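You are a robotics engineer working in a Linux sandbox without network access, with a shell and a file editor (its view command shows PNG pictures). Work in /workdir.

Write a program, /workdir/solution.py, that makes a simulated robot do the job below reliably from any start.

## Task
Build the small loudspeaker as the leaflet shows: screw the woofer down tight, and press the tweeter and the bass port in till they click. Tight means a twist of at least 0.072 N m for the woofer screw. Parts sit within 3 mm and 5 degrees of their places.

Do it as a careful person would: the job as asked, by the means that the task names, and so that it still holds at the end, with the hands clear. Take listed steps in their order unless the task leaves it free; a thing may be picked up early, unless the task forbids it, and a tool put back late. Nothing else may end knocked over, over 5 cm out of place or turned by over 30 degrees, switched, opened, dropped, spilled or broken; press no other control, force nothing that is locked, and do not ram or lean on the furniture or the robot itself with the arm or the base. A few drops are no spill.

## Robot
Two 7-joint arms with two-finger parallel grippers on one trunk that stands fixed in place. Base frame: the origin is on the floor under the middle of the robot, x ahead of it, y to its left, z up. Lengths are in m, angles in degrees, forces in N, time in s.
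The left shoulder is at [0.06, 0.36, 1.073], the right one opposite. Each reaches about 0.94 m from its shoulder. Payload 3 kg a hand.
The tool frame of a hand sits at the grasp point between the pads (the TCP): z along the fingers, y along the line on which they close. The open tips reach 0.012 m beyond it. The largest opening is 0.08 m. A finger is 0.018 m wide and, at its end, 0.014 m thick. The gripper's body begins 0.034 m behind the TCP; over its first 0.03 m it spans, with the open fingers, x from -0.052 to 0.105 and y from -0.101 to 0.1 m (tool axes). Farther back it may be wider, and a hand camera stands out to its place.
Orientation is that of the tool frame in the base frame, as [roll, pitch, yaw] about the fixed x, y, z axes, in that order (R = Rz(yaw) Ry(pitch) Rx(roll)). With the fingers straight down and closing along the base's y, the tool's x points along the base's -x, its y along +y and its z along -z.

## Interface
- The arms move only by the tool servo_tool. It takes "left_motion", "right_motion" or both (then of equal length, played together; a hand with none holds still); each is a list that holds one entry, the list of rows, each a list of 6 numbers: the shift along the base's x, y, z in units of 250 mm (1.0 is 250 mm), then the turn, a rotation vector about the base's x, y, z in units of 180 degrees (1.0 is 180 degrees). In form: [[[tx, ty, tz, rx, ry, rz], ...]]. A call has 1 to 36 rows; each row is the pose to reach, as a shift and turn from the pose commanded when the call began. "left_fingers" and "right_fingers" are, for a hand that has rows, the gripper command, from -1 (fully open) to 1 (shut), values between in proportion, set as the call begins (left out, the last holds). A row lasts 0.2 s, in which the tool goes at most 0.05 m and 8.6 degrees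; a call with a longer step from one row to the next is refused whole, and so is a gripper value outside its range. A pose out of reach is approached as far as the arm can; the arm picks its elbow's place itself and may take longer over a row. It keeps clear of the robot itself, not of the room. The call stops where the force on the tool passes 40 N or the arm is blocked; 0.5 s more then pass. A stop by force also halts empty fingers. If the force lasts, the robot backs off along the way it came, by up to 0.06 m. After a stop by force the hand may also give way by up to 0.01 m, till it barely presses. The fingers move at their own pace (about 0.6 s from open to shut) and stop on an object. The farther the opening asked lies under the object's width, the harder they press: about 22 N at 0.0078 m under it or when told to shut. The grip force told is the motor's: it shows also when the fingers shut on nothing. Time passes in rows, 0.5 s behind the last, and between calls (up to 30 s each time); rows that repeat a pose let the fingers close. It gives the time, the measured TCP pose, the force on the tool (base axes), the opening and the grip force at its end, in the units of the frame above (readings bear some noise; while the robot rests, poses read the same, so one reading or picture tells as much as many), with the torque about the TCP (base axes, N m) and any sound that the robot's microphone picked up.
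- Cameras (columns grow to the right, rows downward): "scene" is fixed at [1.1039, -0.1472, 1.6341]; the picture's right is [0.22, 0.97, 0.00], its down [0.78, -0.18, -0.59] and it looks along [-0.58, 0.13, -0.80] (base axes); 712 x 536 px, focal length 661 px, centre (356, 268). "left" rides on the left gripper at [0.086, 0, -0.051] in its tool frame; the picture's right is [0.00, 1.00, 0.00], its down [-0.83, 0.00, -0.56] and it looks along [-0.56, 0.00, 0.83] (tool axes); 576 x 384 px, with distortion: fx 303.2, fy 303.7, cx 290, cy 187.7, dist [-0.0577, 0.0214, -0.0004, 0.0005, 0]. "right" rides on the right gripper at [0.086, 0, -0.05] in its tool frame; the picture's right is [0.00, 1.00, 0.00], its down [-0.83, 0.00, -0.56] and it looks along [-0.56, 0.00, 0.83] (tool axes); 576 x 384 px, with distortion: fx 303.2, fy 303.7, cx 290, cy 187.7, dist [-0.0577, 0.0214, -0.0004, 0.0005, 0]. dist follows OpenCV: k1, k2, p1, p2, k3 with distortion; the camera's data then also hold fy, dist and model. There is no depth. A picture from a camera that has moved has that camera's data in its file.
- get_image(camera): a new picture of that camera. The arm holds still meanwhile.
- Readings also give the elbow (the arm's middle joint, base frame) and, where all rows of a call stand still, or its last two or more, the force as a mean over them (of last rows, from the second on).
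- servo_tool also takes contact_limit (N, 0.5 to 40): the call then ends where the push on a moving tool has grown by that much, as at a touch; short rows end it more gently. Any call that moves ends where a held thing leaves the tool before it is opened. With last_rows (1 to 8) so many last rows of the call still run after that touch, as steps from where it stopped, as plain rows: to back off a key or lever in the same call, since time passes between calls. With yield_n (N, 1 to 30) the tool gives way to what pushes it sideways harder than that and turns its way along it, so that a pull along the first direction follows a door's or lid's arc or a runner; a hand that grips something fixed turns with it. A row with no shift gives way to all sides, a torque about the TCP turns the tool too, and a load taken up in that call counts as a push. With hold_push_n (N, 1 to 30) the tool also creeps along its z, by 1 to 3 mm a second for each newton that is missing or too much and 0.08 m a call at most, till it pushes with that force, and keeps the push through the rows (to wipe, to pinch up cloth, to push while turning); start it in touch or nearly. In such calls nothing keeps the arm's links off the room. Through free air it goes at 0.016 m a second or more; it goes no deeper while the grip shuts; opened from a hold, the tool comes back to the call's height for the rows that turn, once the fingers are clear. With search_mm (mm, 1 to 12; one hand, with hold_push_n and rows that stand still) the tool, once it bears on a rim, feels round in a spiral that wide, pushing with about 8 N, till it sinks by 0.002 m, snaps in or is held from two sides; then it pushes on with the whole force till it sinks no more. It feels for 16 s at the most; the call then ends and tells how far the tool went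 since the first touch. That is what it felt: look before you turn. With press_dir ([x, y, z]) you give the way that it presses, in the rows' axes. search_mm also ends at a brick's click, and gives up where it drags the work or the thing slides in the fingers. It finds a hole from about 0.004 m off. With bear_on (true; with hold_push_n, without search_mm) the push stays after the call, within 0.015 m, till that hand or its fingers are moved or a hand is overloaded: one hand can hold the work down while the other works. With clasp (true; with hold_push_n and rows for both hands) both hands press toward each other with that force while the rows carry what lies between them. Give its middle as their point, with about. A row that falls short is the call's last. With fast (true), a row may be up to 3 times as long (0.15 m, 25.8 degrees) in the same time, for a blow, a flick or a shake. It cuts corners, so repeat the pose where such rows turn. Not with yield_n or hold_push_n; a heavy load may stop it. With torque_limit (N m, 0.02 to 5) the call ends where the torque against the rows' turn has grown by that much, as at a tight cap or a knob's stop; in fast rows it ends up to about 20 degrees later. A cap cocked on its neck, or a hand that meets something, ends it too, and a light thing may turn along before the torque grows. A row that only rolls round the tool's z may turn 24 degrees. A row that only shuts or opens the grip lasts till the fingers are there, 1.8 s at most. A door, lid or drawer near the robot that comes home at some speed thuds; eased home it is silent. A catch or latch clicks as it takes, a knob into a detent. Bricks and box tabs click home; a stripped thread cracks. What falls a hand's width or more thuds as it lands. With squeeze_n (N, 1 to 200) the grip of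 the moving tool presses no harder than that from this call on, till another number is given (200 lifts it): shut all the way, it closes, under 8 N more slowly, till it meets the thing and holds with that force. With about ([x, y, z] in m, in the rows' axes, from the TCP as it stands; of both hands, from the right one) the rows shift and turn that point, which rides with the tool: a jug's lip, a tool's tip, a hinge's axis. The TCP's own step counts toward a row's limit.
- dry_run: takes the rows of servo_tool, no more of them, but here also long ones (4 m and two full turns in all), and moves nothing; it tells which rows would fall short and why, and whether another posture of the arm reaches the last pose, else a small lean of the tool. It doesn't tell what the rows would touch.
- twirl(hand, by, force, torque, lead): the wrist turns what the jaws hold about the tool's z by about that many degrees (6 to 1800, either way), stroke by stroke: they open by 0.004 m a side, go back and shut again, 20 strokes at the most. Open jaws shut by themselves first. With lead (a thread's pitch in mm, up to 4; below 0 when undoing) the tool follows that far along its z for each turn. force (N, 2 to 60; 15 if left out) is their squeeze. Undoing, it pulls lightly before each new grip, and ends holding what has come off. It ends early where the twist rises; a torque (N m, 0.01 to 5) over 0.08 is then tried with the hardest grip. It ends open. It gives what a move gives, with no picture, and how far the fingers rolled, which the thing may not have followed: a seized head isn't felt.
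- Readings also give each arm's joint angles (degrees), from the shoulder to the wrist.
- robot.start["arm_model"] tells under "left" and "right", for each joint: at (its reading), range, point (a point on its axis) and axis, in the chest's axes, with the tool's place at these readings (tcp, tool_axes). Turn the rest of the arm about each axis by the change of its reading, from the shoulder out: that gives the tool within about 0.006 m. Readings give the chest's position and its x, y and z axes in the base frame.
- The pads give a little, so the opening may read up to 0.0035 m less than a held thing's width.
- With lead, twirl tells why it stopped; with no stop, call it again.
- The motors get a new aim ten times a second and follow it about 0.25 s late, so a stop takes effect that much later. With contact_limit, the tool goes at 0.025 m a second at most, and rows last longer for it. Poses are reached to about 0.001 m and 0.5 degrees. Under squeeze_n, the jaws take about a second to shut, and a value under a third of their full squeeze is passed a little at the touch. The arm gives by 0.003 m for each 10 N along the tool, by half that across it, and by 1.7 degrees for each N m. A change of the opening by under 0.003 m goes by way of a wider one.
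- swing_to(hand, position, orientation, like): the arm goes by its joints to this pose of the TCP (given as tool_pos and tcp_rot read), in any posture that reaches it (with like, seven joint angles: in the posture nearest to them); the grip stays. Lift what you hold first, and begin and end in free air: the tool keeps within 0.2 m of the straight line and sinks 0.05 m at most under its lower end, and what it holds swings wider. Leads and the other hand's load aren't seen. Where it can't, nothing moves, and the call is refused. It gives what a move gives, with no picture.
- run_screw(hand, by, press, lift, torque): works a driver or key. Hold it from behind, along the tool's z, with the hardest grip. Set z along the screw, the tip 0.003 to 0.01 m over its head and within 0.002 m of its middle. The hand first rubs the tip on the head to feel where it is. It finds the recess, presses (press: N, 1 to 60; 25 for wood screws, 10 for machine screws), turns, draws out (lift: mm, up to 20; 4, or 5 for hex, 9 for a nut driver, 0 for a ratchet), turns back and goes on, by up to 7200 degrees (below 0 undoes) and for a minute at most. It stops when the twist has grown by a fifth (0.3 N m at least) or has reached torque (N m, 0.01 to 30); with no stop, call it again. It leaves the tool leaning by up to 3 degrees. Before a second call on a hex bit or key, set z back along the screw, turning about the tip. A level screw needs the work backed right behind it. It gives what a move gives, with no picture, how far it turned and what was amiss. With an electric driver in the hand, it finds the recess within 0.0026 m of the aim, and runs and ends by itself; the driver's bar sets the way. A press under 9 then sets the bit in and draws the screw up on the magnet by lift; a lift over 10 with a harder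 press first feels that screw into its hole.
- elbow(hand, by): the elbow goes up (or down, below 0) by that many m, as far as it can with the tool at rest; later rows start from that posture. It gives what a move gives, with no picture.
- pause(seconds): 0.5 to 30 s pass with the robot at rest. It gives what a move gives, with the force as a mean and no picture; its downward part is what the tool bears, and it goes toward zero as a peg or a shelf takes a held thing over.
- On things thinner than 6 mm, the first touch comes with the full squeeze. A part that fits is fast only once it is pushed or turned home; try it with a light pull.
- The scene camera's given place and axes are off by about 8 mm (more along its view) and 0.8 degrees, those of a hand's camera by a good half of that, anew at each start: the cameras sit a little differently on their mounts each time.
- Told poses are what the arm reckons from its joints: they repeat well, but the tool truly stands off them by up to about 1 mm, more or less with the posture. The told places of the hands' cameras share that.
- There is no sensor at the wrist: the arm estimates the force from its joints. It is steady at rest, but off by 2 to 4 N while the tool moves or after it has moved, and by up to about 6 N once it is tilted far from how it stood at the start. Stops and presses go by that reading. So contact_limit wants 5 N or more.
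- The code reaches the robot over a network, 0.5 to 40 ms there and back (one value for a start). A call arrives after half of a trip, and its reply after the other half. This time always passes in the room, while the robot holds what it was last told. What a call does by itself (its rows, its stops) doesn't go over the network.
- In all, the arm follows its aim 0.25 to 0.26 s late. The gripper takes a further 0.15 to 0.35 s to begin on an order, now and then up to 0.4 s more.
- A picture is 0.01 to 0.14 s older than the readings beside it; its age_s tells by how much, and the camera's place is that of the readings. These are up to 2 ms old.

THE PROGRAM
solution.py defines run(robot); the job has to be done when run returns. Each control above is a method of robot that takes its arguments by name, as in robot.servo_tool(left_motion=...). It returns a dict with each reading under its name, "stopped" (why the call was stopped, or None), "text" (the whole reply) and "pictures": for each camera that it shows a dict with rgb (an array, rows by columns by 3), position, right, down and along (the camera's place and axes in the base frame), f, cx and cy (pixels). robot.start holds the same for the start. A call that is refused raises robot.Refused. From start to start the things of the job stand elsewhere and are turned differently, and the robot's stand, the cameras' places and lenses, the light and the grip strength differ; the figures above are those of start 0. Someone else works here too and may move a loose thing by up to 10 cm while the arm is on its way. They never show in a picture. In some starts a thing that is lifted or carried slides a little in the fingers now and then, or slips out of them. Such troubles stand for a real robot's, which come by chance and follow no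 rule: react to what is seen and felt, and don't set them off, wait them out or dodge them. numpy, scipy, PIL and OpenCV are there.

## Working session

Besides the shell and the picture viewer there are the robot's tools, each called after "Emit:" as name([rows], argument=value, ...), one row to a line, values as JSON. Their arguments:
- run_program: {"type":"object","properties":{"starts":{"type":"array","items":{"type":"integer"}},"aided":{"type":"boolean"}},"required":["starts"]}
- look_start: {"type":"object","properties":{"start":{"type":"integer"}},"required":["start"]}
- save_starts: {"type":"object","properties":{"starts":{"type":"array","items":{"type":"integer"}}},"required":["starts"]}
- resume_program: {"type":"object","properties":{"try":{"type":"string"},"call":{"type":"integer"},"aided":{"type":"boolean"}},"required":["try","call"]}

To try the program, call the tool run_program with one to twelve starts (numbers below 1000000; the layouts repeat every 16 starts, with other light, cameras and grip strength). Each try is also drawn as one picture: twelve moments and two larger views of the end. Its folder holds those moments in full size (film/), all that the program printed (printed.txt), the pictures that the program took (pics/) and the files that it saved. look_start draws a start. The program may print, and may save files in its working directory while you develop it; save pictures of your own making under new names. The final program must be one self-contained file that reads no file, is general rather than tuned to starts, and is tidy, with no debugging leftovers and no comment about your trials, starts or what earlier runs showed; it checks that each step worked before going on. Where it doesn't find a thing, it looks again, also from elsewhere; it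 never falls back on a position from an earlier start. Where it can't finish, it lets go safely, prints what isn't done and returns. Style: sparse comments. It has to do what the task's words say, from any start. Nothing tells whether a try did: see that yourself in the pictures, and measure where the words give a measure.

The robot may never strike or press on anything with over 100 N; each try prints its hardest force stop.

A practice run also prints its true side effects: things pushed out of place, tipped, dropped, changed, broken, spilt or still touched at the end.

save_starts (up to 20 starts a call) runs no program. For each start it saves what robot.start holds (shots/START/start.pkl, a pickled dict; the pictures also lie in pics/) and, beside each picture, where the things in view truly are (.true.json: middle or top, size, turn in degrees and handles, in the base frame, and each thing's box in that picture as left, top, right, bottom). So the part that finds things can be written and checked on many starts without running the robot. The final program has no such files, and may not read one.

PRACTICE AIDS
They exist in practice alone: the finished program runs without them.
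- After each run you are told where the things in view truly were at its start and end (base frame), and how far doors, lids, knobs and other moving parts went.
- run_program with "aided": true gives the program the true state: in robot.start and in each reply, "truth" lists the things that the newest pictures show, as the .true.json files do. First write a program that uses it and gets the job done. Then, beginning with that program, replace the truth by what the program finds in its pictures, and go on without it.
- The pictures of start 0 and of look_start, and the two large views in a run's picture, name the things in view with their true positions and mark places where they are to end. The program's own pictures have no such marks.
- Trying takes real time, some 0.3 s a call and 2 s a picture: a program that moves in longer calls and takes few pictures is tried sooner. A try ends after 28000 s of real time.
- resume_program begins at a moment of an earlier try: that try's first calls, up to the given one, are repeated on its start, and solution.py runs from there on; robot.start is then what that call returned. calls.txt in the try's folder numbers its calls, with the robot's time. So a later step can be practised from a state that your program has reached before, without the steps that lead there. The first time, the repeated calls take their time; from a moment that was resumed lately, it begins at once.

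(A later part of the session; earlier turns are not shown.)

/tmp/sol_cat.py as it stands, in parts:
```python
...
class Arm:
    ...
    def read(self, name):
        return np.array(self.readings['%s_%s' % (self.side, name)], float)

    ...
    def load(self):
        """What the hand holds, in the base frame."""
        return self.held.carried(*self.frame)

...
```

Emit:
run_program(starts=[320,322,324,325,328,329,330,334,335,341], aided=true)

```text
start 320: the program ran to its end; ended at 683 s after 391 calls; force stops 1, the hardest at 40 N; side effects: none; picture: runs/082_start320/film.png
truly, at the start (base frame, m): loudspeaker cabinet middle [0.555, -0.012, 0.78], turned 0.0 degrees; woofer middle [0.404, -0.02, 0.753], turned 114.0 degrees; woofer screw middle [0.566, -0.139, 0.74], turned 154.0 degrees; woofer screw middle [0.489, 0.136, 0.74], turned -74.0 degrees; woofer screw middle [0.629, 0.003, 0.74], turned 1.0 degrees; woofer screw middle [0.482, -0.067, 0.74], turned -170.0 degrees; tweeter middle [0.394, 0.14, 0.742], turned 108.0 degrees; bass port middle [0.421, 0.076, 0.762], turned 168.0 degrees; loudspeaker leaflet middle [0.674, 0.306, 0.863], turned 15.0 degrees; electric cross screwdriver middle [0.764, 0.071, 0.889], turned 26.0 degrees; way bar (green end pushed in: it drives in; red: o middle [0.767, 0.066, 0.838], slid to 0.005 (shut -0.005, open 0.005); electric cross screwdriver shaft middle [0.764, 0.071, 0.785], turned to -0.0 degrees (shut 0.0, open 360.0); yellow screwdriver block middle [0.764, 0.071, 0.765], turned 26.0 degrees; cross screwdriver middle [0.756, -0.103, 0.745], turned 2.0 degrees; power valve middle [0.899, 0.068, 0.804], turned -75.0 degrees; woofer screw block middle [0.715, -0.027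, 0.742], turned 0.0 degrees
truly, at the end (base frame, m): loudspeaker cabinet middle [0.528, -0.011, 0.78], turned 1.0 degrees; woofer middle [0.529, -0.011, 0.819], turned -178.0 degrees; woofer screw middle [0.56, -0.041, 0.827], turned 88.0 degrees; woofer screw middle [0.497, 0.019, 0.827], turned 90.0 degrees; woofer screw middle [0.559, 0.021, 0.827], turned -57.0 degrees; woofer screw middle [0.498, -0.043, 0.827], turned -32.0 degrees; tweeter middle [0.527, 0.056, 0.827], turned -161.0 degrees; bass port middle [0.53, -0.078, 0.803], turned 154.0 degrees
truly, parts that move: way bar (green end pushed in: it drives in; red: o slides from -5 (shut) to 5 (open) mm: 5 at the start, 5 to 5 on the way, 5 at the end; electric cross screwdriver shaft turns from 0 (shut) to 360 (open) degrees: -0 at the start, -10744.3 to -0 on the way, -10744.3 at the end
  call 296 run_down<drive<drive_screws ['stopped in row 30 (left hand): the force on the tool passed its limit at 40 N (the reading']
The loudspeaker is built.
calls 391 t 683.2

start 322: the program ran to its end; ended at 663 s after 368 calls; force stops 1, the hardest at 40 N; side effects: none; picture: runs/082_start322/film.png
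truly, at the start (base frame, m): loudspeaker cabinet middle [0.555, -0.012, 0.78], turned 0.0 degrees; woofer middle [0.407, 0.024, 0.753], turned -15.0 degrees; woofer screw middle [0.602, -0.134, 0.74], turned -101.0 degrees; woofer screw middle [0.513, 0.121, 0.74], turned -165.0 degrees; woofer screw middle [0.64, 0.066, 0.74], turned 26.0 degrees; woofer screw middle [0.809, -0.039, 0.74], turned 111.0 degrees; tweeter middle [0.415, 0.197, 0.742], turned -67.0 degrees; bass port middle [0.458, -0.108, 0.762], turned -94.0 degrees; electric cross screwdriver middle [0.659, 0.146, 0.889], turned -7.0 degrees; way bar (green end pushed in: it drives in; red: o middle [0.658, 0.141, 0.838], slid to 0.005 (shut -0.005, open 0.005); loudspeaker leaflet middle [0.567, 0.363, 0.863], turned 4.0 degrees; electric cross screwdriver shaft middle [0.659, 0.147, 0.785], turned to -0.0 degrees (shut 0.0, open 360.0); yellow screwdriver block middle [0.659, 0.147, 0.765], turned -7.0 degrees; cross screwdriver middle [0.733, -0.095, 0.745], turned -6.0 degrees; woofer screw block middle [0.715, -0.027, 0.742], turned 0.0 degrees
truly, at the end (base frame, m): loudspeaker cabinet middle [0.553, -0.014, 0.78], turned 1.0 degrees; woofer middle [0.553, -0.014, 0.819], turned 1.0 degrees; woofer screw middle [0.523, -0.046, 0.827], turned 140.0 degrees; woofer screw middle [0.522, 0.016, 0.827], turned 113.0 degrees; woofer screw middle [0.584, 0.017, 0.827], turned -13.0 degrees; woofer screw middle [0.585, -0.045, 0.827], turned 159.0 degrees; tweeter middle [0.553, 0.053, 0.827], turned -81.0 degrees; bass port middle [0.554, -0.081, 0.803], turned 41.0 degrees
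truly, parts that move: way bar (green end pushed in: it drives in; red: o slides from -5 (shut) to 5 (open) mm: 5 at the start, 5 to 5 on the way, 5 at the end; electric cross screwdriver shaft turns from 0 (shut) to 360 (open) degrees: -0 at the start, -9839.1 to -0 on the way, -9839.1 at the end
  call 250 run_down<drive<drive_screws ['stopped in row 27 (left hand): the force on the tool passed its limit at 40 N (the reading']
The loudspeaker is built.
calls 368 t 663.3

start 324: the program ran to its end; ended at 824 s after 436 calls; force stops 1, the hardest at 40 N; side effects: none; picture: runs/082_start324/film.png
truly, at the start (base frame, m): loudspeaker cabinet middle [0.555, -0.012, 0.78], turned 0.0 degrees; woofer middle [0.429, -0.017, 0.753], turned -84.0 degrees; woofer screw middle [0.447, 0.144, 0.74], turned 47.0 degrees; woofer screw middle [0.596, 0.128, 0.74], turned 179.0 degrees; woofer screw middle [0.545, -0.137, 0.74], turned -87.0 degrees; woofer screw middle [0.811, -0.063, 0.74], turned 147.0 degrees; tweeter middle [0.374, -0.115, 0.742], turned -115.0 degrees; bass port middle [0.396, 0.127, 0.762], turned -122.0 degrees; loudspeaker leaflet middle [0.621, 0.322, 0.863], turned 14.0 degrees; electric cross screwdriver middle [0.741, 0.073, 0.889], turned 23.0 degrees; way bar (green end pushed in: it drives in; red: o middle [0.743, 0.069, 0.838], slid to 0.005 (shut -0.005, open 0.005); electric cross screwdriver shaft middle [0.741, 0.074, 0.785], turned to -0.0 degrees (shut 0.0, open 360.0); cross screwdriver middle [0.74, -0.1, 0.745], turned 0.0 degrees; yellow screwdriver block middle [0.741, 0.074, 0.765], turned 23.0 degrees; woofer screw block middle [0.715, -0.027, 0.742], turned 0.0 degrees; driver valve middle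 [0.899, -0.092, 0.786], turned -115.0 degrees
truly, at the end (base frame, m): loudspeaker cabinet middle [0.556, -0.013, 0.78], turned -1.0 degrees; woofer middle [0.556, -0.013, 0.819], turned -91.0 degrees; woofer screw middle [0.526, 0.018, 0.827], turned -159.0 degrees; woofer screw middle [0.588, 0.018, 0.827], turned -38.0 degrees; woofer screw middle [0.525, -0.044, 0.827], turned -103.0 degrees; woofer screw middle [0.587, -0.044, 0.827], turned -165.0 degrees; tweeter middle [0.557, 0.054, 0.827], turned 169.0 degrees; bass port middle [0.555, -0.08, 0.803], turned 0.0 degrees
truly, parts that move: way bar (green end pushed in: it drives in; red: o slides from -5 (shut) to 5 (open) mm: 5 at the start, 5 to 5 on the way, 5 at the end; electric cross screwdriver shaft turns from 0 (shut) to 360 (open) degrees: -0 at the start, -10993.1 to -0 on the way, -10993.1 at the end
  call 252 rise<drive<drive_screws ['heard: click']
  call 267 run_down<drive<drive_screws ['stopped in row 30 (left hand): the force on the tool passed its limit at 40 N (the reading']
  call 342 move<follow_route<travel<aim<i ['heard: thud', 'stopped in row 8 (left hand): the held thing left the tool; the commanded pose is now the ']
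Setback: Trouble('the port left the fingers') call 343 pic 65 ['fit', 'insert', 'aim', 'travel', 'go', 'follow_route', 'move', 'servo']
The loudspeaker is built.
calls 436 t 824.1

start 325: the program ran to its end; ended at 872 s after 470 calls; force stops 4, the hardest at 40 N; side effects: none; picture: runs/082_start325/film.png
truly, at the start (base frame, m): loudspeaker cabinet middle [0.555, 0.095, 0.78], turned 1.0 degrees; woofer middle [0.4, 0.014, 0.753], turned 36.0 degrees; woofer screw middle [0.789, 0.166, 0.74], turned 147.0 degrees; woofer screw middle [0.469, 0.103, 0.74], turned -138.0 degrees; woofer screw middle [0.664, 0.109, 0.74], turned 28.0 degrees; woofer screw middle [0.552, 0.251, 0.74], turned -162.0 degrees; tweeter middle [0.439, 0.205, 0.742], turned -2.0 degrees; bass port middle [0.418, 0.106, 0.762], turned -75.0 degrees; loudspeaker leaflet middle [0.577, 0.401, 0.863], turned 5.0 degrees; electric cross screwdriver middle [0.689, 0.186, 0.889], turned -16.0 degrees; way bar (green end pushed in: it drives in; red: o middle [0.688, 0.182, 0.838], slid to 0.005 (shut -0.005, open 0.005); electric cross screwdriver shaft middle [0.689, 0.187, 0.785], turned to -0.0 degrees (shut 0.0, open 360.0); yellow screwdriver block middle [0.69, 0.187, 0.765], turned -16.0 degrees; cross screwdriver middle [0.737, -0.004, 0.745], turned 6.0 degrees; woofer screw block middle [0.715, 0.073, 0.742], turned 0.0 degrees; driver valve middle [0.899, 0.008, 0.786], turned -115.0 degrees
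truly, at the end (base frame, m): loudspeaker cabinet middle [0.552, 0.095, 0.78], turned 1.0 degrees; woofer middle [0.552, 0.095, 0.819], turned 91.0 degrees; woofer screw middle [0.521, 0.126, 0.827], turned -5.0 degrees; woofer screw middle [0.521, 0.064, 0.827], turned 146.0 degrees; woofer screw middle [0.583, 0.064, 0.827], turned -45.0 degrees; woofer screw middle [0.583, 0.126, 0.827], turned -134.0 degrees; tweeter middle [0.551, 0.162, 0.827], turned 29.0 degrees; bass port middle [0.553, 0.028, 0.803], turned -135.0 degrees
truly, parts that move: way bar (green end pushed in: it drives in; red: o slides from -5 (shut) to 5 (open) mm: 5 at the start, 5 to 5 on the way, 5 at the end; electric cross screwdriver shaft turns from 0 (shut) to 360 (open) degrees: -0 at the start, -11714.4 to -0 on the way, -11714.4 at the end
  call 71 sink<insert<fit ['stopped in row 2 (right hand): the held thing left the tool; the commanded pose is now the']
Setback: Trouble('the woofer left the fingers') call 72 pic 24 ['fit', 'insert', 'sink', 'servo']
  call 344 run_down<drive<drive_screws ['stopped in row 30 (left hand): the force on the tool passed its limit at 40 N (the reading']
  call 349 run_down<drive<drive_screws ['stopped in row 10 (left hand): the force on the tool passed its limit at 40 N (the reading']
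  call 367 run_down<drive<drive_screws ['stopped in row 4 (left hand): the force on the tool passed its limit at 40 N (the readings']
  call 381 run_down<drive<drive_screws ['stopped in row 4 (left hand): the force on the tool passed its limit at 40 N (the readings']
The loudspeaker is built.
calls 470 t 871.8

start 328: the program ran to its end; ended at 817 s after 427 calls; force stops 1, the hardest at 40 N; side effects: none; picture: runs/082_start328/film.png
truly, at the start (base frame, m): loudspeaker cabinet middle [0.559, -0.022, 0.78], turned -3.0 degrees; woofer middle [0.426, 0.009, 0.753], turned -14.0 degrees; woofer screw middle [0.651, -0.151, 0.74], turned 115.0 degrees; woofer screw middle [0.642, 0.065, 0.74], turned 39.0 degrees; woofer screw middle [0.76, 0.016, 0.74], turned -2.0 degrees; tweeter middle [0.467, 0.127, 0.742], turned 103.0 degrees; bass port middle [0.454, -0.113, 0.762], turned 7.0 degrees; electric cross screwdriver middle [0.723, 0.137, 0.889], turned 8.0 degrees; loudspeaker leaflet middle [0.64, 0.356, 0.863], turned 14.0 degrees; way bar (green end pushed in: it drives in; red: o middle [0.723, 0.133, 0.838], slid to 0.005 (shut -0.005, open 0.005); electric cross screwdriver shaft middle [0.723, 0.138, 0.785], turned to -0.0 degrees (shut 0.0, open 360.0); yellow screwdriver block middle [0.722, 0.138, 0.765], turned 8.0 degrees; cross screwdriver middle [0.74, -0.099, 0.745], turned -1.0 degrees; power valve middle [0.899, 0.068, 0.804], turned -75.0 degrees; woofer screw block middle [0.715, -0.027, 0.742], turned 0.0 degrees; power valve middle [0.899, -0.012, 0.804], turned -130.0 degrees
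truly, at the end (base frame, m): loudspeaker cabinet middle [0.53, -0.022, 0.78], turned 9.0 degrees; woofer middle [0.53, -0.022, 0.819], turned -171.0 degrees; woofer screw middle [0.565, -0.048, 0.827], turned -12.0 degrees; woofer screw middle [0.494, 0.004, 0.827], turned 111.0 degrees; woofer screw middle [0.504, -0.057, 0.827], turned 139.0 degrees; woofer screw middle [0.556, 0.013, 0.827], turned -25.0 degrees; tweeter middle [0.52, 0.044, 0.827], turned 97.0 degrees; bass port middle [0.54, -0.088, 0.803], turned 135.0 degrees
truly, parts that move: way bar (green end pushed in: it drives in; red: o slides from -5 (shut) to 5 (open) mm: 5 at the start, 5 to 5 on the way, 5 at the end; electric cross screwdriver shaft turns from 0 (shut) to 360 (open) degrees: -0 at the start, -10083.1 to -0 on the way, -10083.1 at the end
Setback: Trouble('the woofer is not where it was seen') call 42 pic 18 ['fit', 'fetch', 'take', 'grasp', 'locate']
  call 74 move<follow_route<travel<aim<i ['stopped in row 6 (right hand): the held thing left the tool; the commanded pose is now the']
Setback: Trouble('the woofer left the fingers') call 75 pic 29 ['fit', 'insert', 'aim', 'travel', 'go', 'follow_route', 'move', 'servo']
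Setback: Trouble('the screw is not in its place') call 209 pic 58 ['fit']
  call 332 run_down<drive<drive_screws ['stopped in row 5 (left hand): the force on the tool passed its limit at 40 N (the readings']
The loudspeaker is built.
calls 427 t 816.8

start 329: the program ran to its end; ended at 734 s after 394 calls; force stops 0; side effects: none; picture: runs/082_start329/film.png
truly, at the start (base frame, m): loudspeaker cabinet middle [0.562, -0.002, 0.78], turned 3.0 degrees; woofer middle [0.404, 0.03, 0.753], turned -102.0 degrees; woofer screw middle [0.545, 0.124, 0.74], turned -96.0 degrees; woofer screw middle [0.839, 0.025, 0.74], turned -143.0 degrees; woofer screw middle [0.482, 0.031, 0.74], turned 15.0 degrees; woofer screw middle [0.659, 0.009, 0.74], turned 57.0 degrees; tweeter middle [0.534, 0.17, 0.742], turned -98.0 degrees; bass port middle [0.412, -0.126, 0.762], turned 63.0 degrees; loudspeaker leaflet middle [0.578, 0.358, 0.863], turned 6.0 degrees; electric cross screwdriver middle [0.707, 0.09, 0.889], turned 13.0 degrees; way bar (green end pushed in: it drives in; red: o middle [0.708, 0.086, 0.838], slid to 0.005 (shut -0.005, open 0.005); cross screwdriver middle [0.752, -0.105, 0.745], turned 1.0 degrees; woofer screw block middle [0.715, -0.027, 0.742], turned 0.0 degrees; electric cross screwdriver shaft middle [0.707, 0.091, 0.785], turned to -0.0 degrees (shut 0.0, open 360.0); yellow screwdriver block middle [0.707, 0.092, 0.765], turned 13.0 degrees; driver valve middle [0.899, -0.092, 0.786], turned -115.0 degrees
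truly, at the end (base frame, m): loudspeaker cabinet middle [0.56, -0.004, 0.78], turned 2.0 degrees; woofer middle [0.559, -0.005, 0.819], turned -88.0 degrees; woofer screw middle [0.527, 0.025, 0.827], turned 39.0 degrees; woofer screw middle [0.53, -0.037, 0.827], turned 77.0 degrees; woofer screw middle [0.592, -0.034, 0.827], turned 24.0 degrees; woofer screw middle [0.589, 0.028, 0.827], turned 87.0 degrees; tweeter middle [0.557, 0.063, 0.827], turned -100.0 degrees; bass port middle [0.562, -0.071, 0.803], turned -4.0 degrees
truly, parts that move: way bar (green end pushed in: it drives in; red: o slides from -5 (shut) to 5 (open) mm: 5 at the start, 5 to 5 on the way, 5 at the end; electric cross screwdriver shaft turns from 0 (shut) to 360 (open) degrees: -0 at the start, -10619.4 to -0 on the way, -10619.4 at the end
The loudspeaker is built.
calls 394 t 733.7

start 330: the program ran to its end; ended at 948 s after 484 calls; force stops 0; side effects: none; picture: runs/082_start330/film.png
truly, at the start (base frame, m): loudspeaker cabinet middle [0.545, 0.071, 0.78], turned 5.0 degrees; woofer middle [0.412, 0.164, 0.753], turned 135.0 degrees; woofer screw middle [0.445, 0.031, 0.74], turned 0.0 degrees; woofer screw middle [0.629, 0.052, 0.74], turned 24.0 degrees; woofer screw middle [0.63, 0.207, 0.74], turned 63.0 degrees; woofer screw middle [0.711, 0.105, 0.74], turned -45.0 degrees; tweeter middle [0.533, 0.26, 0.742], turned -153.0 degrees; bass port middle [0.398, 0.032, 0.762], turned 40.0 degrees; loudspeaker leaflet middle [0.668, 0.433, 0.863], turned 3.0 degrees; electric cross screwdriver middle [0.709, 0.197, 0.889], turned 8.0 degrees; way bar (green end pushed in: it drives in; red: o middle [0.71, 0.193, 0.838], slid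 to 0.005 (shut -0.005, open 0.005); cross screwdriver middle [0.756, -0.004, 0.745], turned -4.0 degrees; woofer screw block middle [0.715, 0.073, 0.742], turned 0.0 degrees; electric cross screwdriver shaft middle [0.709, 0.198, 0.785], turned to -0.0 degrees (shut 0.0, open 360.0); yellow screwdriver block middle [0.709, 0.198, 0.765], turned 8.0 degrees
truly, at the end (base frame, m): loudspeaker cabinet middle [0.545, 0.071, 0.78], turned 4.0 degrees; woofer middle [0.545, 0.071, 0.819], turned 94.0 degrees; woofer screw middle [0.516, 0.038, 0.827], turned 23.0 degrees; woofer screw middle [0.578, 0.043, 0.827], turned -126.0 degrees; woofer screw middle [0.512, 0.1, 0.827], turned -98.0 degrees; woofer screw middle [0.574, 0.105, 0.827], turned 6.0 degrees; tweeter middle [0.54, 0.138, 0.827], turned -115.0 degrees; bass port middle [0.55, 0.004, 0.803], turned -45.0 degrees
truly, parts that move: way bar (green end pushed in: it drives in; red: o slides from -5 (shut) to 5 (open) mm: 5 at the start, 5 to 5 on the way, 5 at the end; electric cross screwdriver shaft turns from 0 (shut) to 360 (open) degrees: -0 at the start, -11463 to -0 on the way, -11463 at the end
  call 335 move<follow_route<travel<aim<i ['heard: thud']
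Setback: Trouble('the tweeter left the fingers') call 336 pic 67 ['fit', 'insert', 'aim', 'travel', 'go', 'follow_route', 'move', 'servo']
Setback: NoWay('no way to place the tweeter') call 386 pic 82 ['fit', 'way_to_place']
The loudspeaker is built.
calls 484 t 947.7

start 334: the program ran to its end; ended at 760 s after 407 calls; force stops 3, the hardest at 40 N; side effects: none; picture: runs/082_start334/film.png
truly, at the start (base frame, m): loudspeaker cabinet middle [0.556, -0.029, 0.78], turned 4.0 degrees; woofer middle [0.43, -0.102, 0.753], turned -7.0 degrees; woofer screw middle [0.823, 0.057, 0.74], turned 76.0 degrees; woofer screw middle [0.478, 0.179, 0.74], turned 78.0 degrees; woofer screw middle [0.458, 0.038, 0.74], turned 48.0 degrees; woofer screw middle [0.653, -0.137, 0.74], turned 107.0 degrees; tweeter middle [0.425, 0.127, 0.742], turned 35.0 degrees; bass port middle [0.582, 0.125, 0.762], turned -133.0 degrees; loudspeaker leaflet middle [0.592, 0.331, 0.863], turned 6.0 degrees; electric cross screwdriver middle [0.72, 0.115, 0.889], turned -4.0 degrees; way bar (green end pushed in: it drives in; red: o middle [0.72, 0.111, 0.838], slid to 0.005 (shut -0.005, open 0.005); electric cross screwdriver shaft middle [0.72, 0.116, 0.785], turned to -0.0 degrees (shut 0.0, open 360.0); yellow screwdriver block middle [0.72, 0.116, 0.765], turned -4.0 degrees; cross screwdriver middle [0.753, -0.081, 0.745], turned 2.0 degrees; woofer screw block middle [0.715, -0.027, 0.742], turned 0.0 degrees
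truly, at the end (base frame, m): loudspeaker cabinet middle [0.557, -0.029, 0.78], turned 4.0 degrees; woofer middle [0.557, -0.029, 0.819], turned 4.0 degrees; woofer screw middle [0.585, 0.004, 0.827], turned 172.0 degrees; woofer screw middle [0.524, 0.0, 0.827], turned 146.0 degrees; woofer screw middle [0.528, -0.062, 0.827], turned -39.0 degrees; woofer screw middle [0.59, -0.058, 0.827], turned 54.0 degrees; tweeter middle [0.552, 0.038, 0.827], turned 100.0 degrees; bass port middle [0.561, -0.096, 0.803], turned -99.0 degrees
truly, parts that move: way bar (green end pushed in: it drives in; red: o slides from -5 (shut) to 5 (open) mm: 5 at the start, 5 to 5 on the way, 5 at the end; electric cross screwdriver shaft turns from 0 (shut) to 360 (open) degrees: -0 at the start, -10557.8 to -0 on the way, -10557.8 at the end
  call 279 run_down<drive<drive_screws ['stopped in row 4 (left hand): the force on the tool passed its limit at 40 N (the readings']
  call 297 run_down<drive<drive_screws ['stopped in row 30 (left hand): the force on the tool passed its limit at 40 N (the reading']
  call 328 run_down<drive<drive_screws ['stopped in row 2 (left hand): the force on the tool passed its limit at 40 N (the readings']
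The loudspeaker is built.
calls 407 t 759.8

start 335: the program ran to its end; ended at 858 s after 436 calls; force stops 2, the hardest at 40 N; side effects: none; picture: runs/082_start335/film.png
truly, at the start (base frame, m): loudspeaker cabinet middle [0.551, 0.005, 0.78], turned 0.0 degrees; woofer middle [0.411, 0.013, 0.753], turned 33.0 degrees; woofer screw middle [0.825, 0.045, 0.74], turned -161.0 degrees; woofer screw middle [0.6, 0.146, 0.74], turned -3.0 degrees; woofer screw middle [0.54, 0.161, 0.74], turned -84.0 degrees; woofer screw middle [0.742, 0.017, 0.74], turned -9.0 degrees; tweeter middle [0.496, 0.198, 0.742], turned -89.0 degrees; bass port middle [0.409, -0.091, 0.762], turned 62.0 degrees; loudspeaker leaflet middle [0.612, 0.35, 0.863], turned -1.0 degrees; cross screwdriver middle [0.729, -0.118, 0.745], turned 2.0 degrees; electric cross screwdriver middle [0.732, 0.117, 0.889], turned -6.0 degrees; woofer screw block middle [0.715, -0.027, 0.742], turned 0.0 degrees; way bar (green end pushed in: it drives in; red: o middle [0.732, 0.112, 0.838], slid to 0.005 (shut -0.005, open 0.005); electric cross screwdriver shaft middle [0.732, 0.117, 0.785], turned to -0.0 degrees (shut 0.0, open 360.0); driver valve middle [0.899, -0.092, 0.786], turned -115.0 degrees; yellow screwdriver block middle [0.732, 0.118, 0.765], turned -6.0 degrees
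truly, at the end (base frame, m): loudspeaker cabinet middle [0.551, 0.004, 0.78], turned 0.0 degrees; woofer middle [0.551, 0.004, 0.819], turned -1.0 degrees; woofer screw middle [0.52, -0.026, 0.827], turned 132.0 degrees; woofer screw middle [0.52, 0.036, 0.827], turned -133.0 degrees; woofer screw middle [0.582, -0.027, 0.827], turned -35.0 degrees; woofer screw middle [0.582, 0.035, 0.827], turned 40.0 degrees; tweeter middle [0.552, 0.071, 0.827], turned 162.0 degrees; bass port middle [0.55, -0.063, 0.803], turned -43.0 degrees
truly, parts that move: way bar (green end pushed in: it drives in; red: o slides from -5 (shut) to 5 (open) mm: 5 at the start, 5 to 5 on the way, 5 at the end; electric cross screwdriver shaft turns from 0 (shut) to 360 (open) degrees: -0 at the start, -11625.6 to -0 on the way, -11625.6 at the end
  call 46 retreat<travel<reach<close_vie ['left hand out of reach, approached as far as the arm can: row 14 (row 14: the arm is stret']
  call 255 run_down<drive<drive_screws ['stopped in row 9 (left hand): the force on the tool passed its limit at 40 N (the readings']
  call 278 run_down<drive<drive_screws ['heard: click, click']
  call 302 run_down<drive<drive_screws ['stopped in row 11 (left hand): the force on the tool passed its limit at 40 N (the reading']
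  call 355 move<follow_route<travel<aim<i ['stopped in row 7 (left hand): the held thing left the tool; the commanded pose is now the ']
Setback: Trouble('the tweeter left the fingers') call 356 pic 65 ['fit', 'insert', 'aim', 'travel', 'go', 'follow_route', 'move', 'servo']
The loudspeaker is built.
calls 436 t 857.9

start 341: the program ran to its end; ended at 818 s after 447 calls; force stops 4, the hardest at 40 N; side effects: none; picture: runs/082_start341/film.png
truly, at the start (base frame, m): loudspeaker cabinet middle [0.555, 0.096, 0.78], turned 1.0 degrees; woofer middle [0.4, 0.014, 0.753], turned 36.0 degrees; woofer screw middle [0.789, 0.166, 0.74], turned 147.0 degrees; woofer screw middle [0.469, 0.103, 0.74], turned -138.0 degrees; woofer screw middle [0.664, 0.109, 0.74], turned 28.0 degrees; woofer screw middle [0.552, 0.251, 0.74], turned -162.0 degrees; tweeter middle [0.438, 0.205, 0.742], turned -2.0 degrees; bass port middle [0.418, 0.106, 0.762], turned -75.0 degrees; loudspeaker leaflet middle [0.577, 0.401, 0.863], turned 5.0 degrees; cross screwdriver middle [0.737, -0.004, 0.745], turned 6.0 degrees; electric cross screwdriver middle [0.689, 0.186, 0.889], turned -16.0 degrees; woofer screw block middle [0.715, 0.073, 0.742], turned 0.0 degrees; way bar (green end pushed in: it drives in; red: o middle [0.688, 0.182, 0.838], slid to 0.005 (shut -0.005, open 0.005); driver valve middle [0.899, 0.008, 0.786], turned -115.0 degrees; electric cross screwdriver shaft middle [0.689, 0.187, 0.785], turned to -0.0 degrees (shut 0.0, open 360.0)
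truly, at the end (base frame, m): loudspeaker cabinet middle [0.554, 0.094, 0.78], turned 1.0 degrees; woofer middle [0.554, 0.094, 0.819], turned 0.0 degrees; woofer screw middle [0.523, 0.124, 0.827], turned -46.0 degrees; woofer screw middle [0.524, 0.062, 0.827], turned 161.0 degrees; woofer screw middle [0.586, 0.063, 0.827], turned -34.0 degrees; woofer screw middle [0.585, 0.125, 0.827], turned -155.0 degrees; tweeter middle [0.554, 0.161, 0.827], turned 30.0 degrees; bass port middle [0.555, 0.027, 0.803], turned -105.0 degrees
truly, parts that move: way bar (green end pushed in: it drives in; red: o slides from -5 (shut) to 5 (open) mm: 5 at the start, 5 to 5 on the way, 5 at the end; electric cross screwdriver shaft turns from 0 (shut) to 360 (open) degrees: -0 at the start, -10445.8 to -0 on the way, -10445.8 at the end
Setback: Trouble('the woofer is not where it was seen') call 55 pic 20 ['fit', 'fetch', 'take', 'grasp', 'locate']
  call 313 run_down<drive<drive_screws ['stopped in row 7 (left hand): the force on the tool passed its limit at 40 N (the readings']
  call 331 run_down<drive<drive_screws ['stopped in row 4 (left hand): the force on the tool passed its limit at 40 N (the readings']
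  call 348 run_down<drive<drive_screws ['stopped in row 3 (left hand): the force on the tool passed its limit at 40 N (the readings']
  call 366 run_down<drive<drive_screws ['stopped in row 1 (left hand): the force on the tool passed its limit at 40 N (the readings']
The loudspeaker is built.
calls 447 t 818.1
```

```bash
cd /workdir; cat > dev/tw4.py <<'EOF'
import glob,re,sys,pickle,numpy as np
rows=[]
for r in sorted(glob.glob('/workdir/runs/'+sys.argv[1]+'*')):
    L=open(r+'/log.txt').read().split('\n')
    first=next(i for i,l in enumerate(L) if 'run_down' in l)
    pics=lambda ls:[int(m[1]) for m in (re.match(r'\d+ pic (\d+)',l) for l in ls) if m]
    last=max(i for i,l in enumerate(L) if l.startswith('   # run_down'))
    def get(ps,z):
        o={}
        for p in ps:
            T=pickle.load(open(r+'/p%03d.pkl'%p,'rb'))['last'].get('truth',[])
            c=[x for x in T if x['name']=='loudspeaker cabinet']
            for x in T:
                if c and x['name']=='woofer screw' and abs(x['centre'][2]-z)<.0012:
                    d=np.subtract(x['centre'],c[0]['centre']); o[(d[0]>0,d[1]>0)]=(x['yaw']-c[0]['yaw'],x['centre'][2])
        return o
    a=get(pics(L[:first])[-3:],.832); b=get(pics(L[last:])[:6],.827)
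    print(r[-3:],[(round((a[k][0]-b[k][0])%360),b[k][1]) for k in a if k in b])
    rows+=[(a[k][0]-b[k][0])%360 for k in a if k in b]
print(np.histogram(rows,np.arange(0,361,20))[0])
EOF
python dev/tw4.py '08[12]'; grep -h "# run_down" runs/082*/log.txt | cut -c1-36 | sort | uniq -c
```

```text
310 [(87, 0.827), (66, 0.827), (93, 0.827), (105, 0.827)]
311 [(105, 0.827), (91, 0.827), (117, 0.827), (100, 0.827)]
312 [(120, 0.827), (93, 0.827), (125, 0.827), (167, 0.827)]
313 [(165, 0.827), (94, 0.827), (96, 0.827), (149, 0.827)]
314 [(127, 0.827), (87, 0.827), (87, 0.827), (130, 0.827)]
315 [(108, 0.827), (112, 0.827), (86, 0.827), (94, 0.827)]
316 [(76, 0.827), (85, 0.827), (205, 0.827), (94, 0.827)]
317 [(83, 0.827), (86, 0.827), (90, 0.827), (87, 0.827)]
321 [(92, 0.827), (89, 0.827), (108, 0.827), (91, 0.827)]
323 [(117, 0.827), (108, 0.827), (102, 0.827), (98, 0.827)]
320 [(91, 0.827), (82, 0.827), (107, 0.827), (89, 0.827)]
322 [(96, 0.827), (92, 0.827), (88, 0.827), (89, 0.827)]
324 [(93, 0.827), (195, 0.827), (119, 0.827), (83, 0.827)]
325 [(100, 0.827), (122, 0.827), (108, 0.827), (97, 0.827)]
328 [(90, 0.827), (96, 0.827), (133, 0.827), (164, 0.827)]
329 [(91, 0.827), (165, 0.827), (117, 0.827), (108, 0.827)]
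330 [(206, 0.827), (91, 0.827), (90, 0.827), (116, 0.827)]
334 [(82, 0.827), (127, 0.827), (93, 0.827), (115, 0.827)]
335 [(83, 0.827), (154, 0.827), (115, 0.827), (87, 0.827)]
341 [(137, 0.827), (90, 0.827), (102, 0.827), (114, 0.827)]
[ 0  0  0  2 40 21  8  2  4  1  2  0  0  0  0  0  0  0]
      2    # run_down (False, False) sunk 13
      2    # run_down (False, False) sunk 14
     40    # run_down (np.True_, np.True_) s
```

```bash
cd /workdir; grep -l run_screw runs/*/calls.txt; for f in $(grep -l run_screw runs/*/calls.txt | tail -8); do d=$(dirname $f); echo "== $d"; cut -c1-420 $d/printed.txt | head -30; done 2>/dev/null | head -120
```

```text
runs/006_start0/calls.txt
runs/009_start0/calls.txt
runs/012_start1/calls.txt
runs/013_start1/calls.txt
runs/017_start1/calls.txt
runs/018_start1/calls.txt
runs/020_start2/calls.txt
== runs/006_start0
 t 30.7 pos [0.5653, -0.3882, 0.8761] rot [179.8, 39.7, -89.9] F [1.8, 1.9, 0.4] T [-0.12, 0.1, 0.21] w 0.0796 0.0 q [-5.8, 18.3, -8.2, 127.2, 50.0, 58.6, -140.2]
over screw t 35.8 pos [0.5665, -0.1385, 0.9501] rot [-179.7, -0.3, 119.9] F [0.4, -0.7, -1.9] T [0.13, 0.17, -0.04] w 0.0418 22.5 q [27.0, 37.7, 22.5, 84.7, -15.3, 61.0, -7.3]
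     loudspeaker cabinet [0.555, -0.012, 0.78] 0.0 0  
     woofer [0.555, -0.012, 0.819] 90.0 0  
     woofer screw [0.566, -0.139, 0.74] 154.0 0  
     woofer screw [0.489, 0.136, 0.74] -74.0 0  
     woofer screw [0.629, 0.003, 0.74] 1.0 0  
     woofer screw [0.482, -0.067, 0.74] -170.0 0  
     electric cross screwdriver [0.566, -0.138, 0.909] -60.0 0  
     electric cross screwdriver shaft [0.565, -0.138, 0.805] None None [0.565, -0.138, 0.756] [0.01, 0.0, 1.0]
   >> ['turned: 0.0', 'stopped: the bit has found no recess']
picked t 130.1 pos [0.5685, -0.1338, 0.9425] rot [-179.6, 0.6, 54.1] F [0.8, -1.8, -2.0] T [0.17, 0.46, 0.07] w 0.0418 22.1 q [19.0, 40.5, 32.6, 85.1, -22.7, 61.5, -69.7]
     loudspeaker cabinet [0.555, -0.012, 0.78] 0.0 0  
     woofer [0.555, -0.012, 0.819] 90.0 0  
     woofer screw [0.565, -0.136, 0.74] -136.0 8  
     woofer screw [0.489, 0.136, 0.74] -74.0 0  
     woofer screw [0.629, 0.003, 0.74] 1.0 0  
     woofer screw [0.482, -0.067, 0.74] -170.0 0  
     electric cross screwdriver [0.568, -0.134, 0.901] -126.0 1  
     electric cross screwdriver shaft [0.566, -0.134, 0.797] None None [0.566, -0.135, 0.748] [0.01, 0.0, 1.0]
== runs/009_start0
      screw [0.566, -0.139, 0.74] 154.0 0  
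      shaft [0.566, -0.138, 0.802] None None [0.566, -0.138, 0.753] -0.0
0 t 40.3 pos [0.5661, -0.1393, 0.9435] rot [179.7, 0.0, 154.4] F [0.5, -0.8, -2.0] T [0.1, 0.17, 0.25] w 0.0418 22.1 q [31.9, 37.2, 16.3, 85.1, -11.6, 59.5, 25.4]
      screw [0.566, -0.139, 0.74] 154.0 0  
      shaft [0.566, -0.138, 0.798] None None [0.567, -0.138, 0.749] -0.0
1 t 41.6 pos [0.5661, -0.1395, 0.9422] rot [179.7, 0.0, 154.4] F [0.4, -0.9, -2.3] T [0.15, 0.18, 0.22] w 0.0418 22.4 q [32.0, 37.2, 16.2, 85.2, -11.7, 59.4, 25.4]
      screw [0.566, -0.139, 0.74] 154.0 3  
      shaft [0.566, -0.138, 0.797] None None [0.567, -0.138, 0.748] -0.0
2 t 43.0 pos [0.5661, -0.1395, 0.9415] rot [179.7, 0.0, 154.4] F [0.4, -1.3, -1.7] T [0.21, 0.14, 0.21] w 0.0418 21.9 q [32.0, 37.3, 16.2, 85.2, -11.7, 59.3, 25.4]
      screw [0.566, -0.139, 0.74] 154.0 3  
      shaft [0.567, -0.138, 0.796] None None [0.567, -0.138, 0.747] -0.0
3 t 44.3 pos [0.5661, -0.1396, 0.9414] rot [179.8, 0.0, 154.4] F [0.2, -1.8, 0.6] T [0.2, 0.15, 0.22] w 0.0418 21.9 q [31.9, 37.3, 16.2, 85.2, -11.6, 59.2, 25.4]
      screw [0.566, -0.139, 0.74] 154.0 2  
      shaft [0.567, -0.139, 0.796] None None [0.567, -0.138, 0.747] -0.0
4 t 45.6 pos [0.566, -0.1397, 0.9413] rot [179.8, 0.0, 154.4] F [0.1, -2.1, 3.6] T [0.21, 0.16, 0.18] w 0.0418 22.3 q [31.9, 37.3, 16.2, 85.2, -11.6, 59.2, 25.4]
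      screw [0.566, -0.139, 0.74] 154.0 2  
      shaft [0.566, -0.139, 0.796] None None [0.567, -0.139, 0.747] -0.0
4 t 49.7 pos [0.5662, -0.139, 0.9492] rot [179.7, 0.0, 154.4] F [0.1, -0.3, -2.1] T [0.13, -0.05, -0.01] w 0.0418 21.6 q [31.9, 36.7, 16.3, 85.0, -11.5, 60.0, 25.3]
   >> []
      screw [0.566, -0.139, 0.74] 154.0 0  
      shaft [0.566, -0.138, 0.804] None None [0.567, -0.138, 0.755] -0.0
   >> ['turned: 0.0', 'stopped: the bit has found no recess']
picked t 143.7 pos [0.565, -0.1365, 0.9435] rot [179.5, 0.3, 88.4] F [0.7, -1.7, -2.3] T [0.21, 0.41, -0.02] w 0.0418 22.1 q [23.6, 38.2, 26.6, 86.5, -19.0, 59.3, -36.7]
      screw [0.566, -0.138, 0.74] 1.0 14  
      shaft [0.566, -0.137, 0.798] None None [0.567, -0.138, 0.749] -448.2
== runs/012_start1
      screw [0.733, -0.027, 0.756] -67.0 0  
      shaft [0.733, -0.028, 0.822] None None [0.733, -0.028, 0.773] -0.0
 t 50.1 pos [0.7333, -0.028, 0.9664] rot [-179.6, 0.0, 159.8] F [0.0, 0.3, -1.6] T [0.03, -0.08, 0.22] w 0.0418 33.5 q [23.7, 51.6, 11.3, 55.9, -8.8, 73.2, 13.1]
   >> ['turned: 0.0', 'stopped: the bit has found no recess']
picked t 144.3 pos [0.7345, -0.0265, 0.9576] rot [-179.6, 0.0, 93.8] F [0.8, 1.3, -2.7] T [-0.08, 0.23, 0.18] w 0.0418 33.3 q [19.1, 53.4, 19.7, 55.5, -16.1, 73.6, -50.4]
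      screw [0.733, -0.027, 0.756] -151.0 8  
      shaft [0.734, -0.026, 0.813] None None [0.734, -0.026, 0.764] -425.0
      screw [0.733, -0.027, 0.756] -151.0 8  
      shaft [0.734, -0.026, 0.833] None None [0.734, -0.026, 0.783] -425.0
== runs/013_start1
      screw [0.587, -0.044, 0.847] -67.0 1  
 t 30.3 pos [0.5871, -0.043, 0.8637] rot [179.7, 0.2, -90.3] F [-1.1, 1.4, 1.9] T [-0.34, -0.21, -0.11] w 0.0078 34.2 q [6.7, 30.4, 25.3, 112.3, -18.5, 41.5, -46.7]
   >> ["stopped in row 8 (right hand): the force on the tool changed by as much as was asked; the commanded pose now lies on the row's line, as far along as the tool got"]
 t 32.5 pos [0.5863, -0.0426, 0.854] rot [-179.9, -0.1, -90.2] F [-2.8, 0.8, 1.2] T [-0.25, -0.29, 0.02] w 0.0078 34.1 q [7.5, 31.3, 24.5, 112.5, -19.7, 40.3, -45.8]
      screw [0.586, -0.043, 0.837] -67.0 1  
      screw [0.586, -0.043, 0.832] -67.0 0  
      screw [0.586, -0.043, 0.832] -67.0 0  
      shaft [0.587, -0.043, 0.902] None None [0.587, -0.042, 0.853] -0.0
   >> ['stops so far: 1, the hardest at 40 N', 'stopped: the force on the tool passed its limit at 40 N (the readings are from after the stop); the commanded pose is now the measured one', 'turned: 0.0']
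driven t 76.0 pos [0.5846, -0.0439, 1.0275] rot [-179.9, 0.4, 161.7] F [1.4, 0.4, -2.3] T [0.05, 0.17, 0.25] w 0.0418 34.5 q [24.2, 22.4, 15.6, 95.5, -6.7, 62.6, 23.4]
      screw [0.584, -0.044, 0.827] -164.0 0  
      shaft [0.585, -0.043, 0.885] None None [0.585, -0.043, 0.836] -2797.9
== runs/017_start1
 t 50.8 [0.5856, -0.0439, 1.0401] [179.8, 0.1, 160.0] F [0.7, 1.0, -0.5] T [0.08, 0.09, 0.27] []
driven t 76.3 [0.5851, -0.0438, 1.0276] [179.8, 0.2, 160.7] F [1.4, 0.7, -2.6] T [0.02, 0.25, 0.16] ['stops so far: 1, the hardest at 40 N', 'stopped: the force on the tool passed its limit at 40 N (the readings are from after the stop); the commanded pose is now the meas', 'turned: 0.0']
      screw [0.586, -0.043, 0.827] -160.0 0  
      shaft [0.586, -0.043, 0.885] None None [0.586, -0.043, 0.836] -2826.1
 t 77.7 [0.5851, -0.0439, 1.0472] [179.8, 0.1, 160.7] F [1.0, 0.6, -3.5] T [0.12, 0.12, 0.15] ['stops so far: 1, the hardest at 40 N']
      screw [0.586, -0.043, 0.827] -160.0 0  
      shaft [0.586, -0.043, 0.905] None None [0.586, -0.043, 0.856] -2826.1
== runs/018_start1
 t 47.1 pos [0.7222, 0.1273, 0.9419] rot [-179.5, 0.1, 80.9] F [1.6, 0.8, 1.1] T [-0.03, 0.01, 0.07] w 0.0418 34.1 q [8.3, 35.4, 13.8, 87.8, -9.1, 58.4, -74.7]
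      screw [0.586, -0.043, 0.832] -67.0 0  
      shaft [0.586, -0.043, 0.898] None None [0.587, -0.042, 0.849] -0.0
driven t 78.3 [0.5848, -0.0429, 1.0391] [179.8, 0.9, 120.0] F [1.7, 0.6, -4.5] T [-0.05, 0.23, 0.25] ['stops so far: 1, the hardest at 40 N', 'stopped: the force on the tool passed its limit at 40 N (the readings are from after the stop); the commanded pose is now the meas', 'turned: 0.0']
      screw [0.586, -0.043, 0.827] -169.0 0  
      shaft [0.586, -0.043, 0.883] None None [0.586, -0.043, 0.834] -2455.0
== runs/020_start2
 t 9.3 pos [0.6587, 0.1462, 0.9317] rot [179.8, -0.4, 172.9] F [-0.2, 0.1, -0.1] T [0.02, -0.05, 0.01] w 0.042 26.9 q [34.9, 55.6, 9.8, 53.7, -8.1, 71.4, 50.2]
      screw [0.602, -0.134, 0.74] -101.0 0  
      shaft [0.602, -0.134, 0.806] None None [0.602, -0.134, 0.756] -0.0
      screw [0.602, -0.134, 0.74] -101.0 0  
      shaft [0.602, -0.134, 0.804] None None [0.602, -0.134, 0.754] -0.0
picked t 112.0 [0.6021, -0.1314, 0.9447] [-179.8, -0.1, -125.3] F [-0.3, 0.9, -3.8] T [-0.1, -0.11, 0.01] ['turned: 0.0', 'stopped: the bit has found no recess']
      screw [0.602, -0.132, 0.74] -12.0 13  
      shaft [0.602, -0.131, 0.798] None None [0.603, -0.131, 0.749] -1416.5
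      screw [0.618, -0.139, 0.733] -75.0 81  
      shaft [0.602, -0.131, 0.818] None None [0.603, -0.131, 0.769] -1416.5
```

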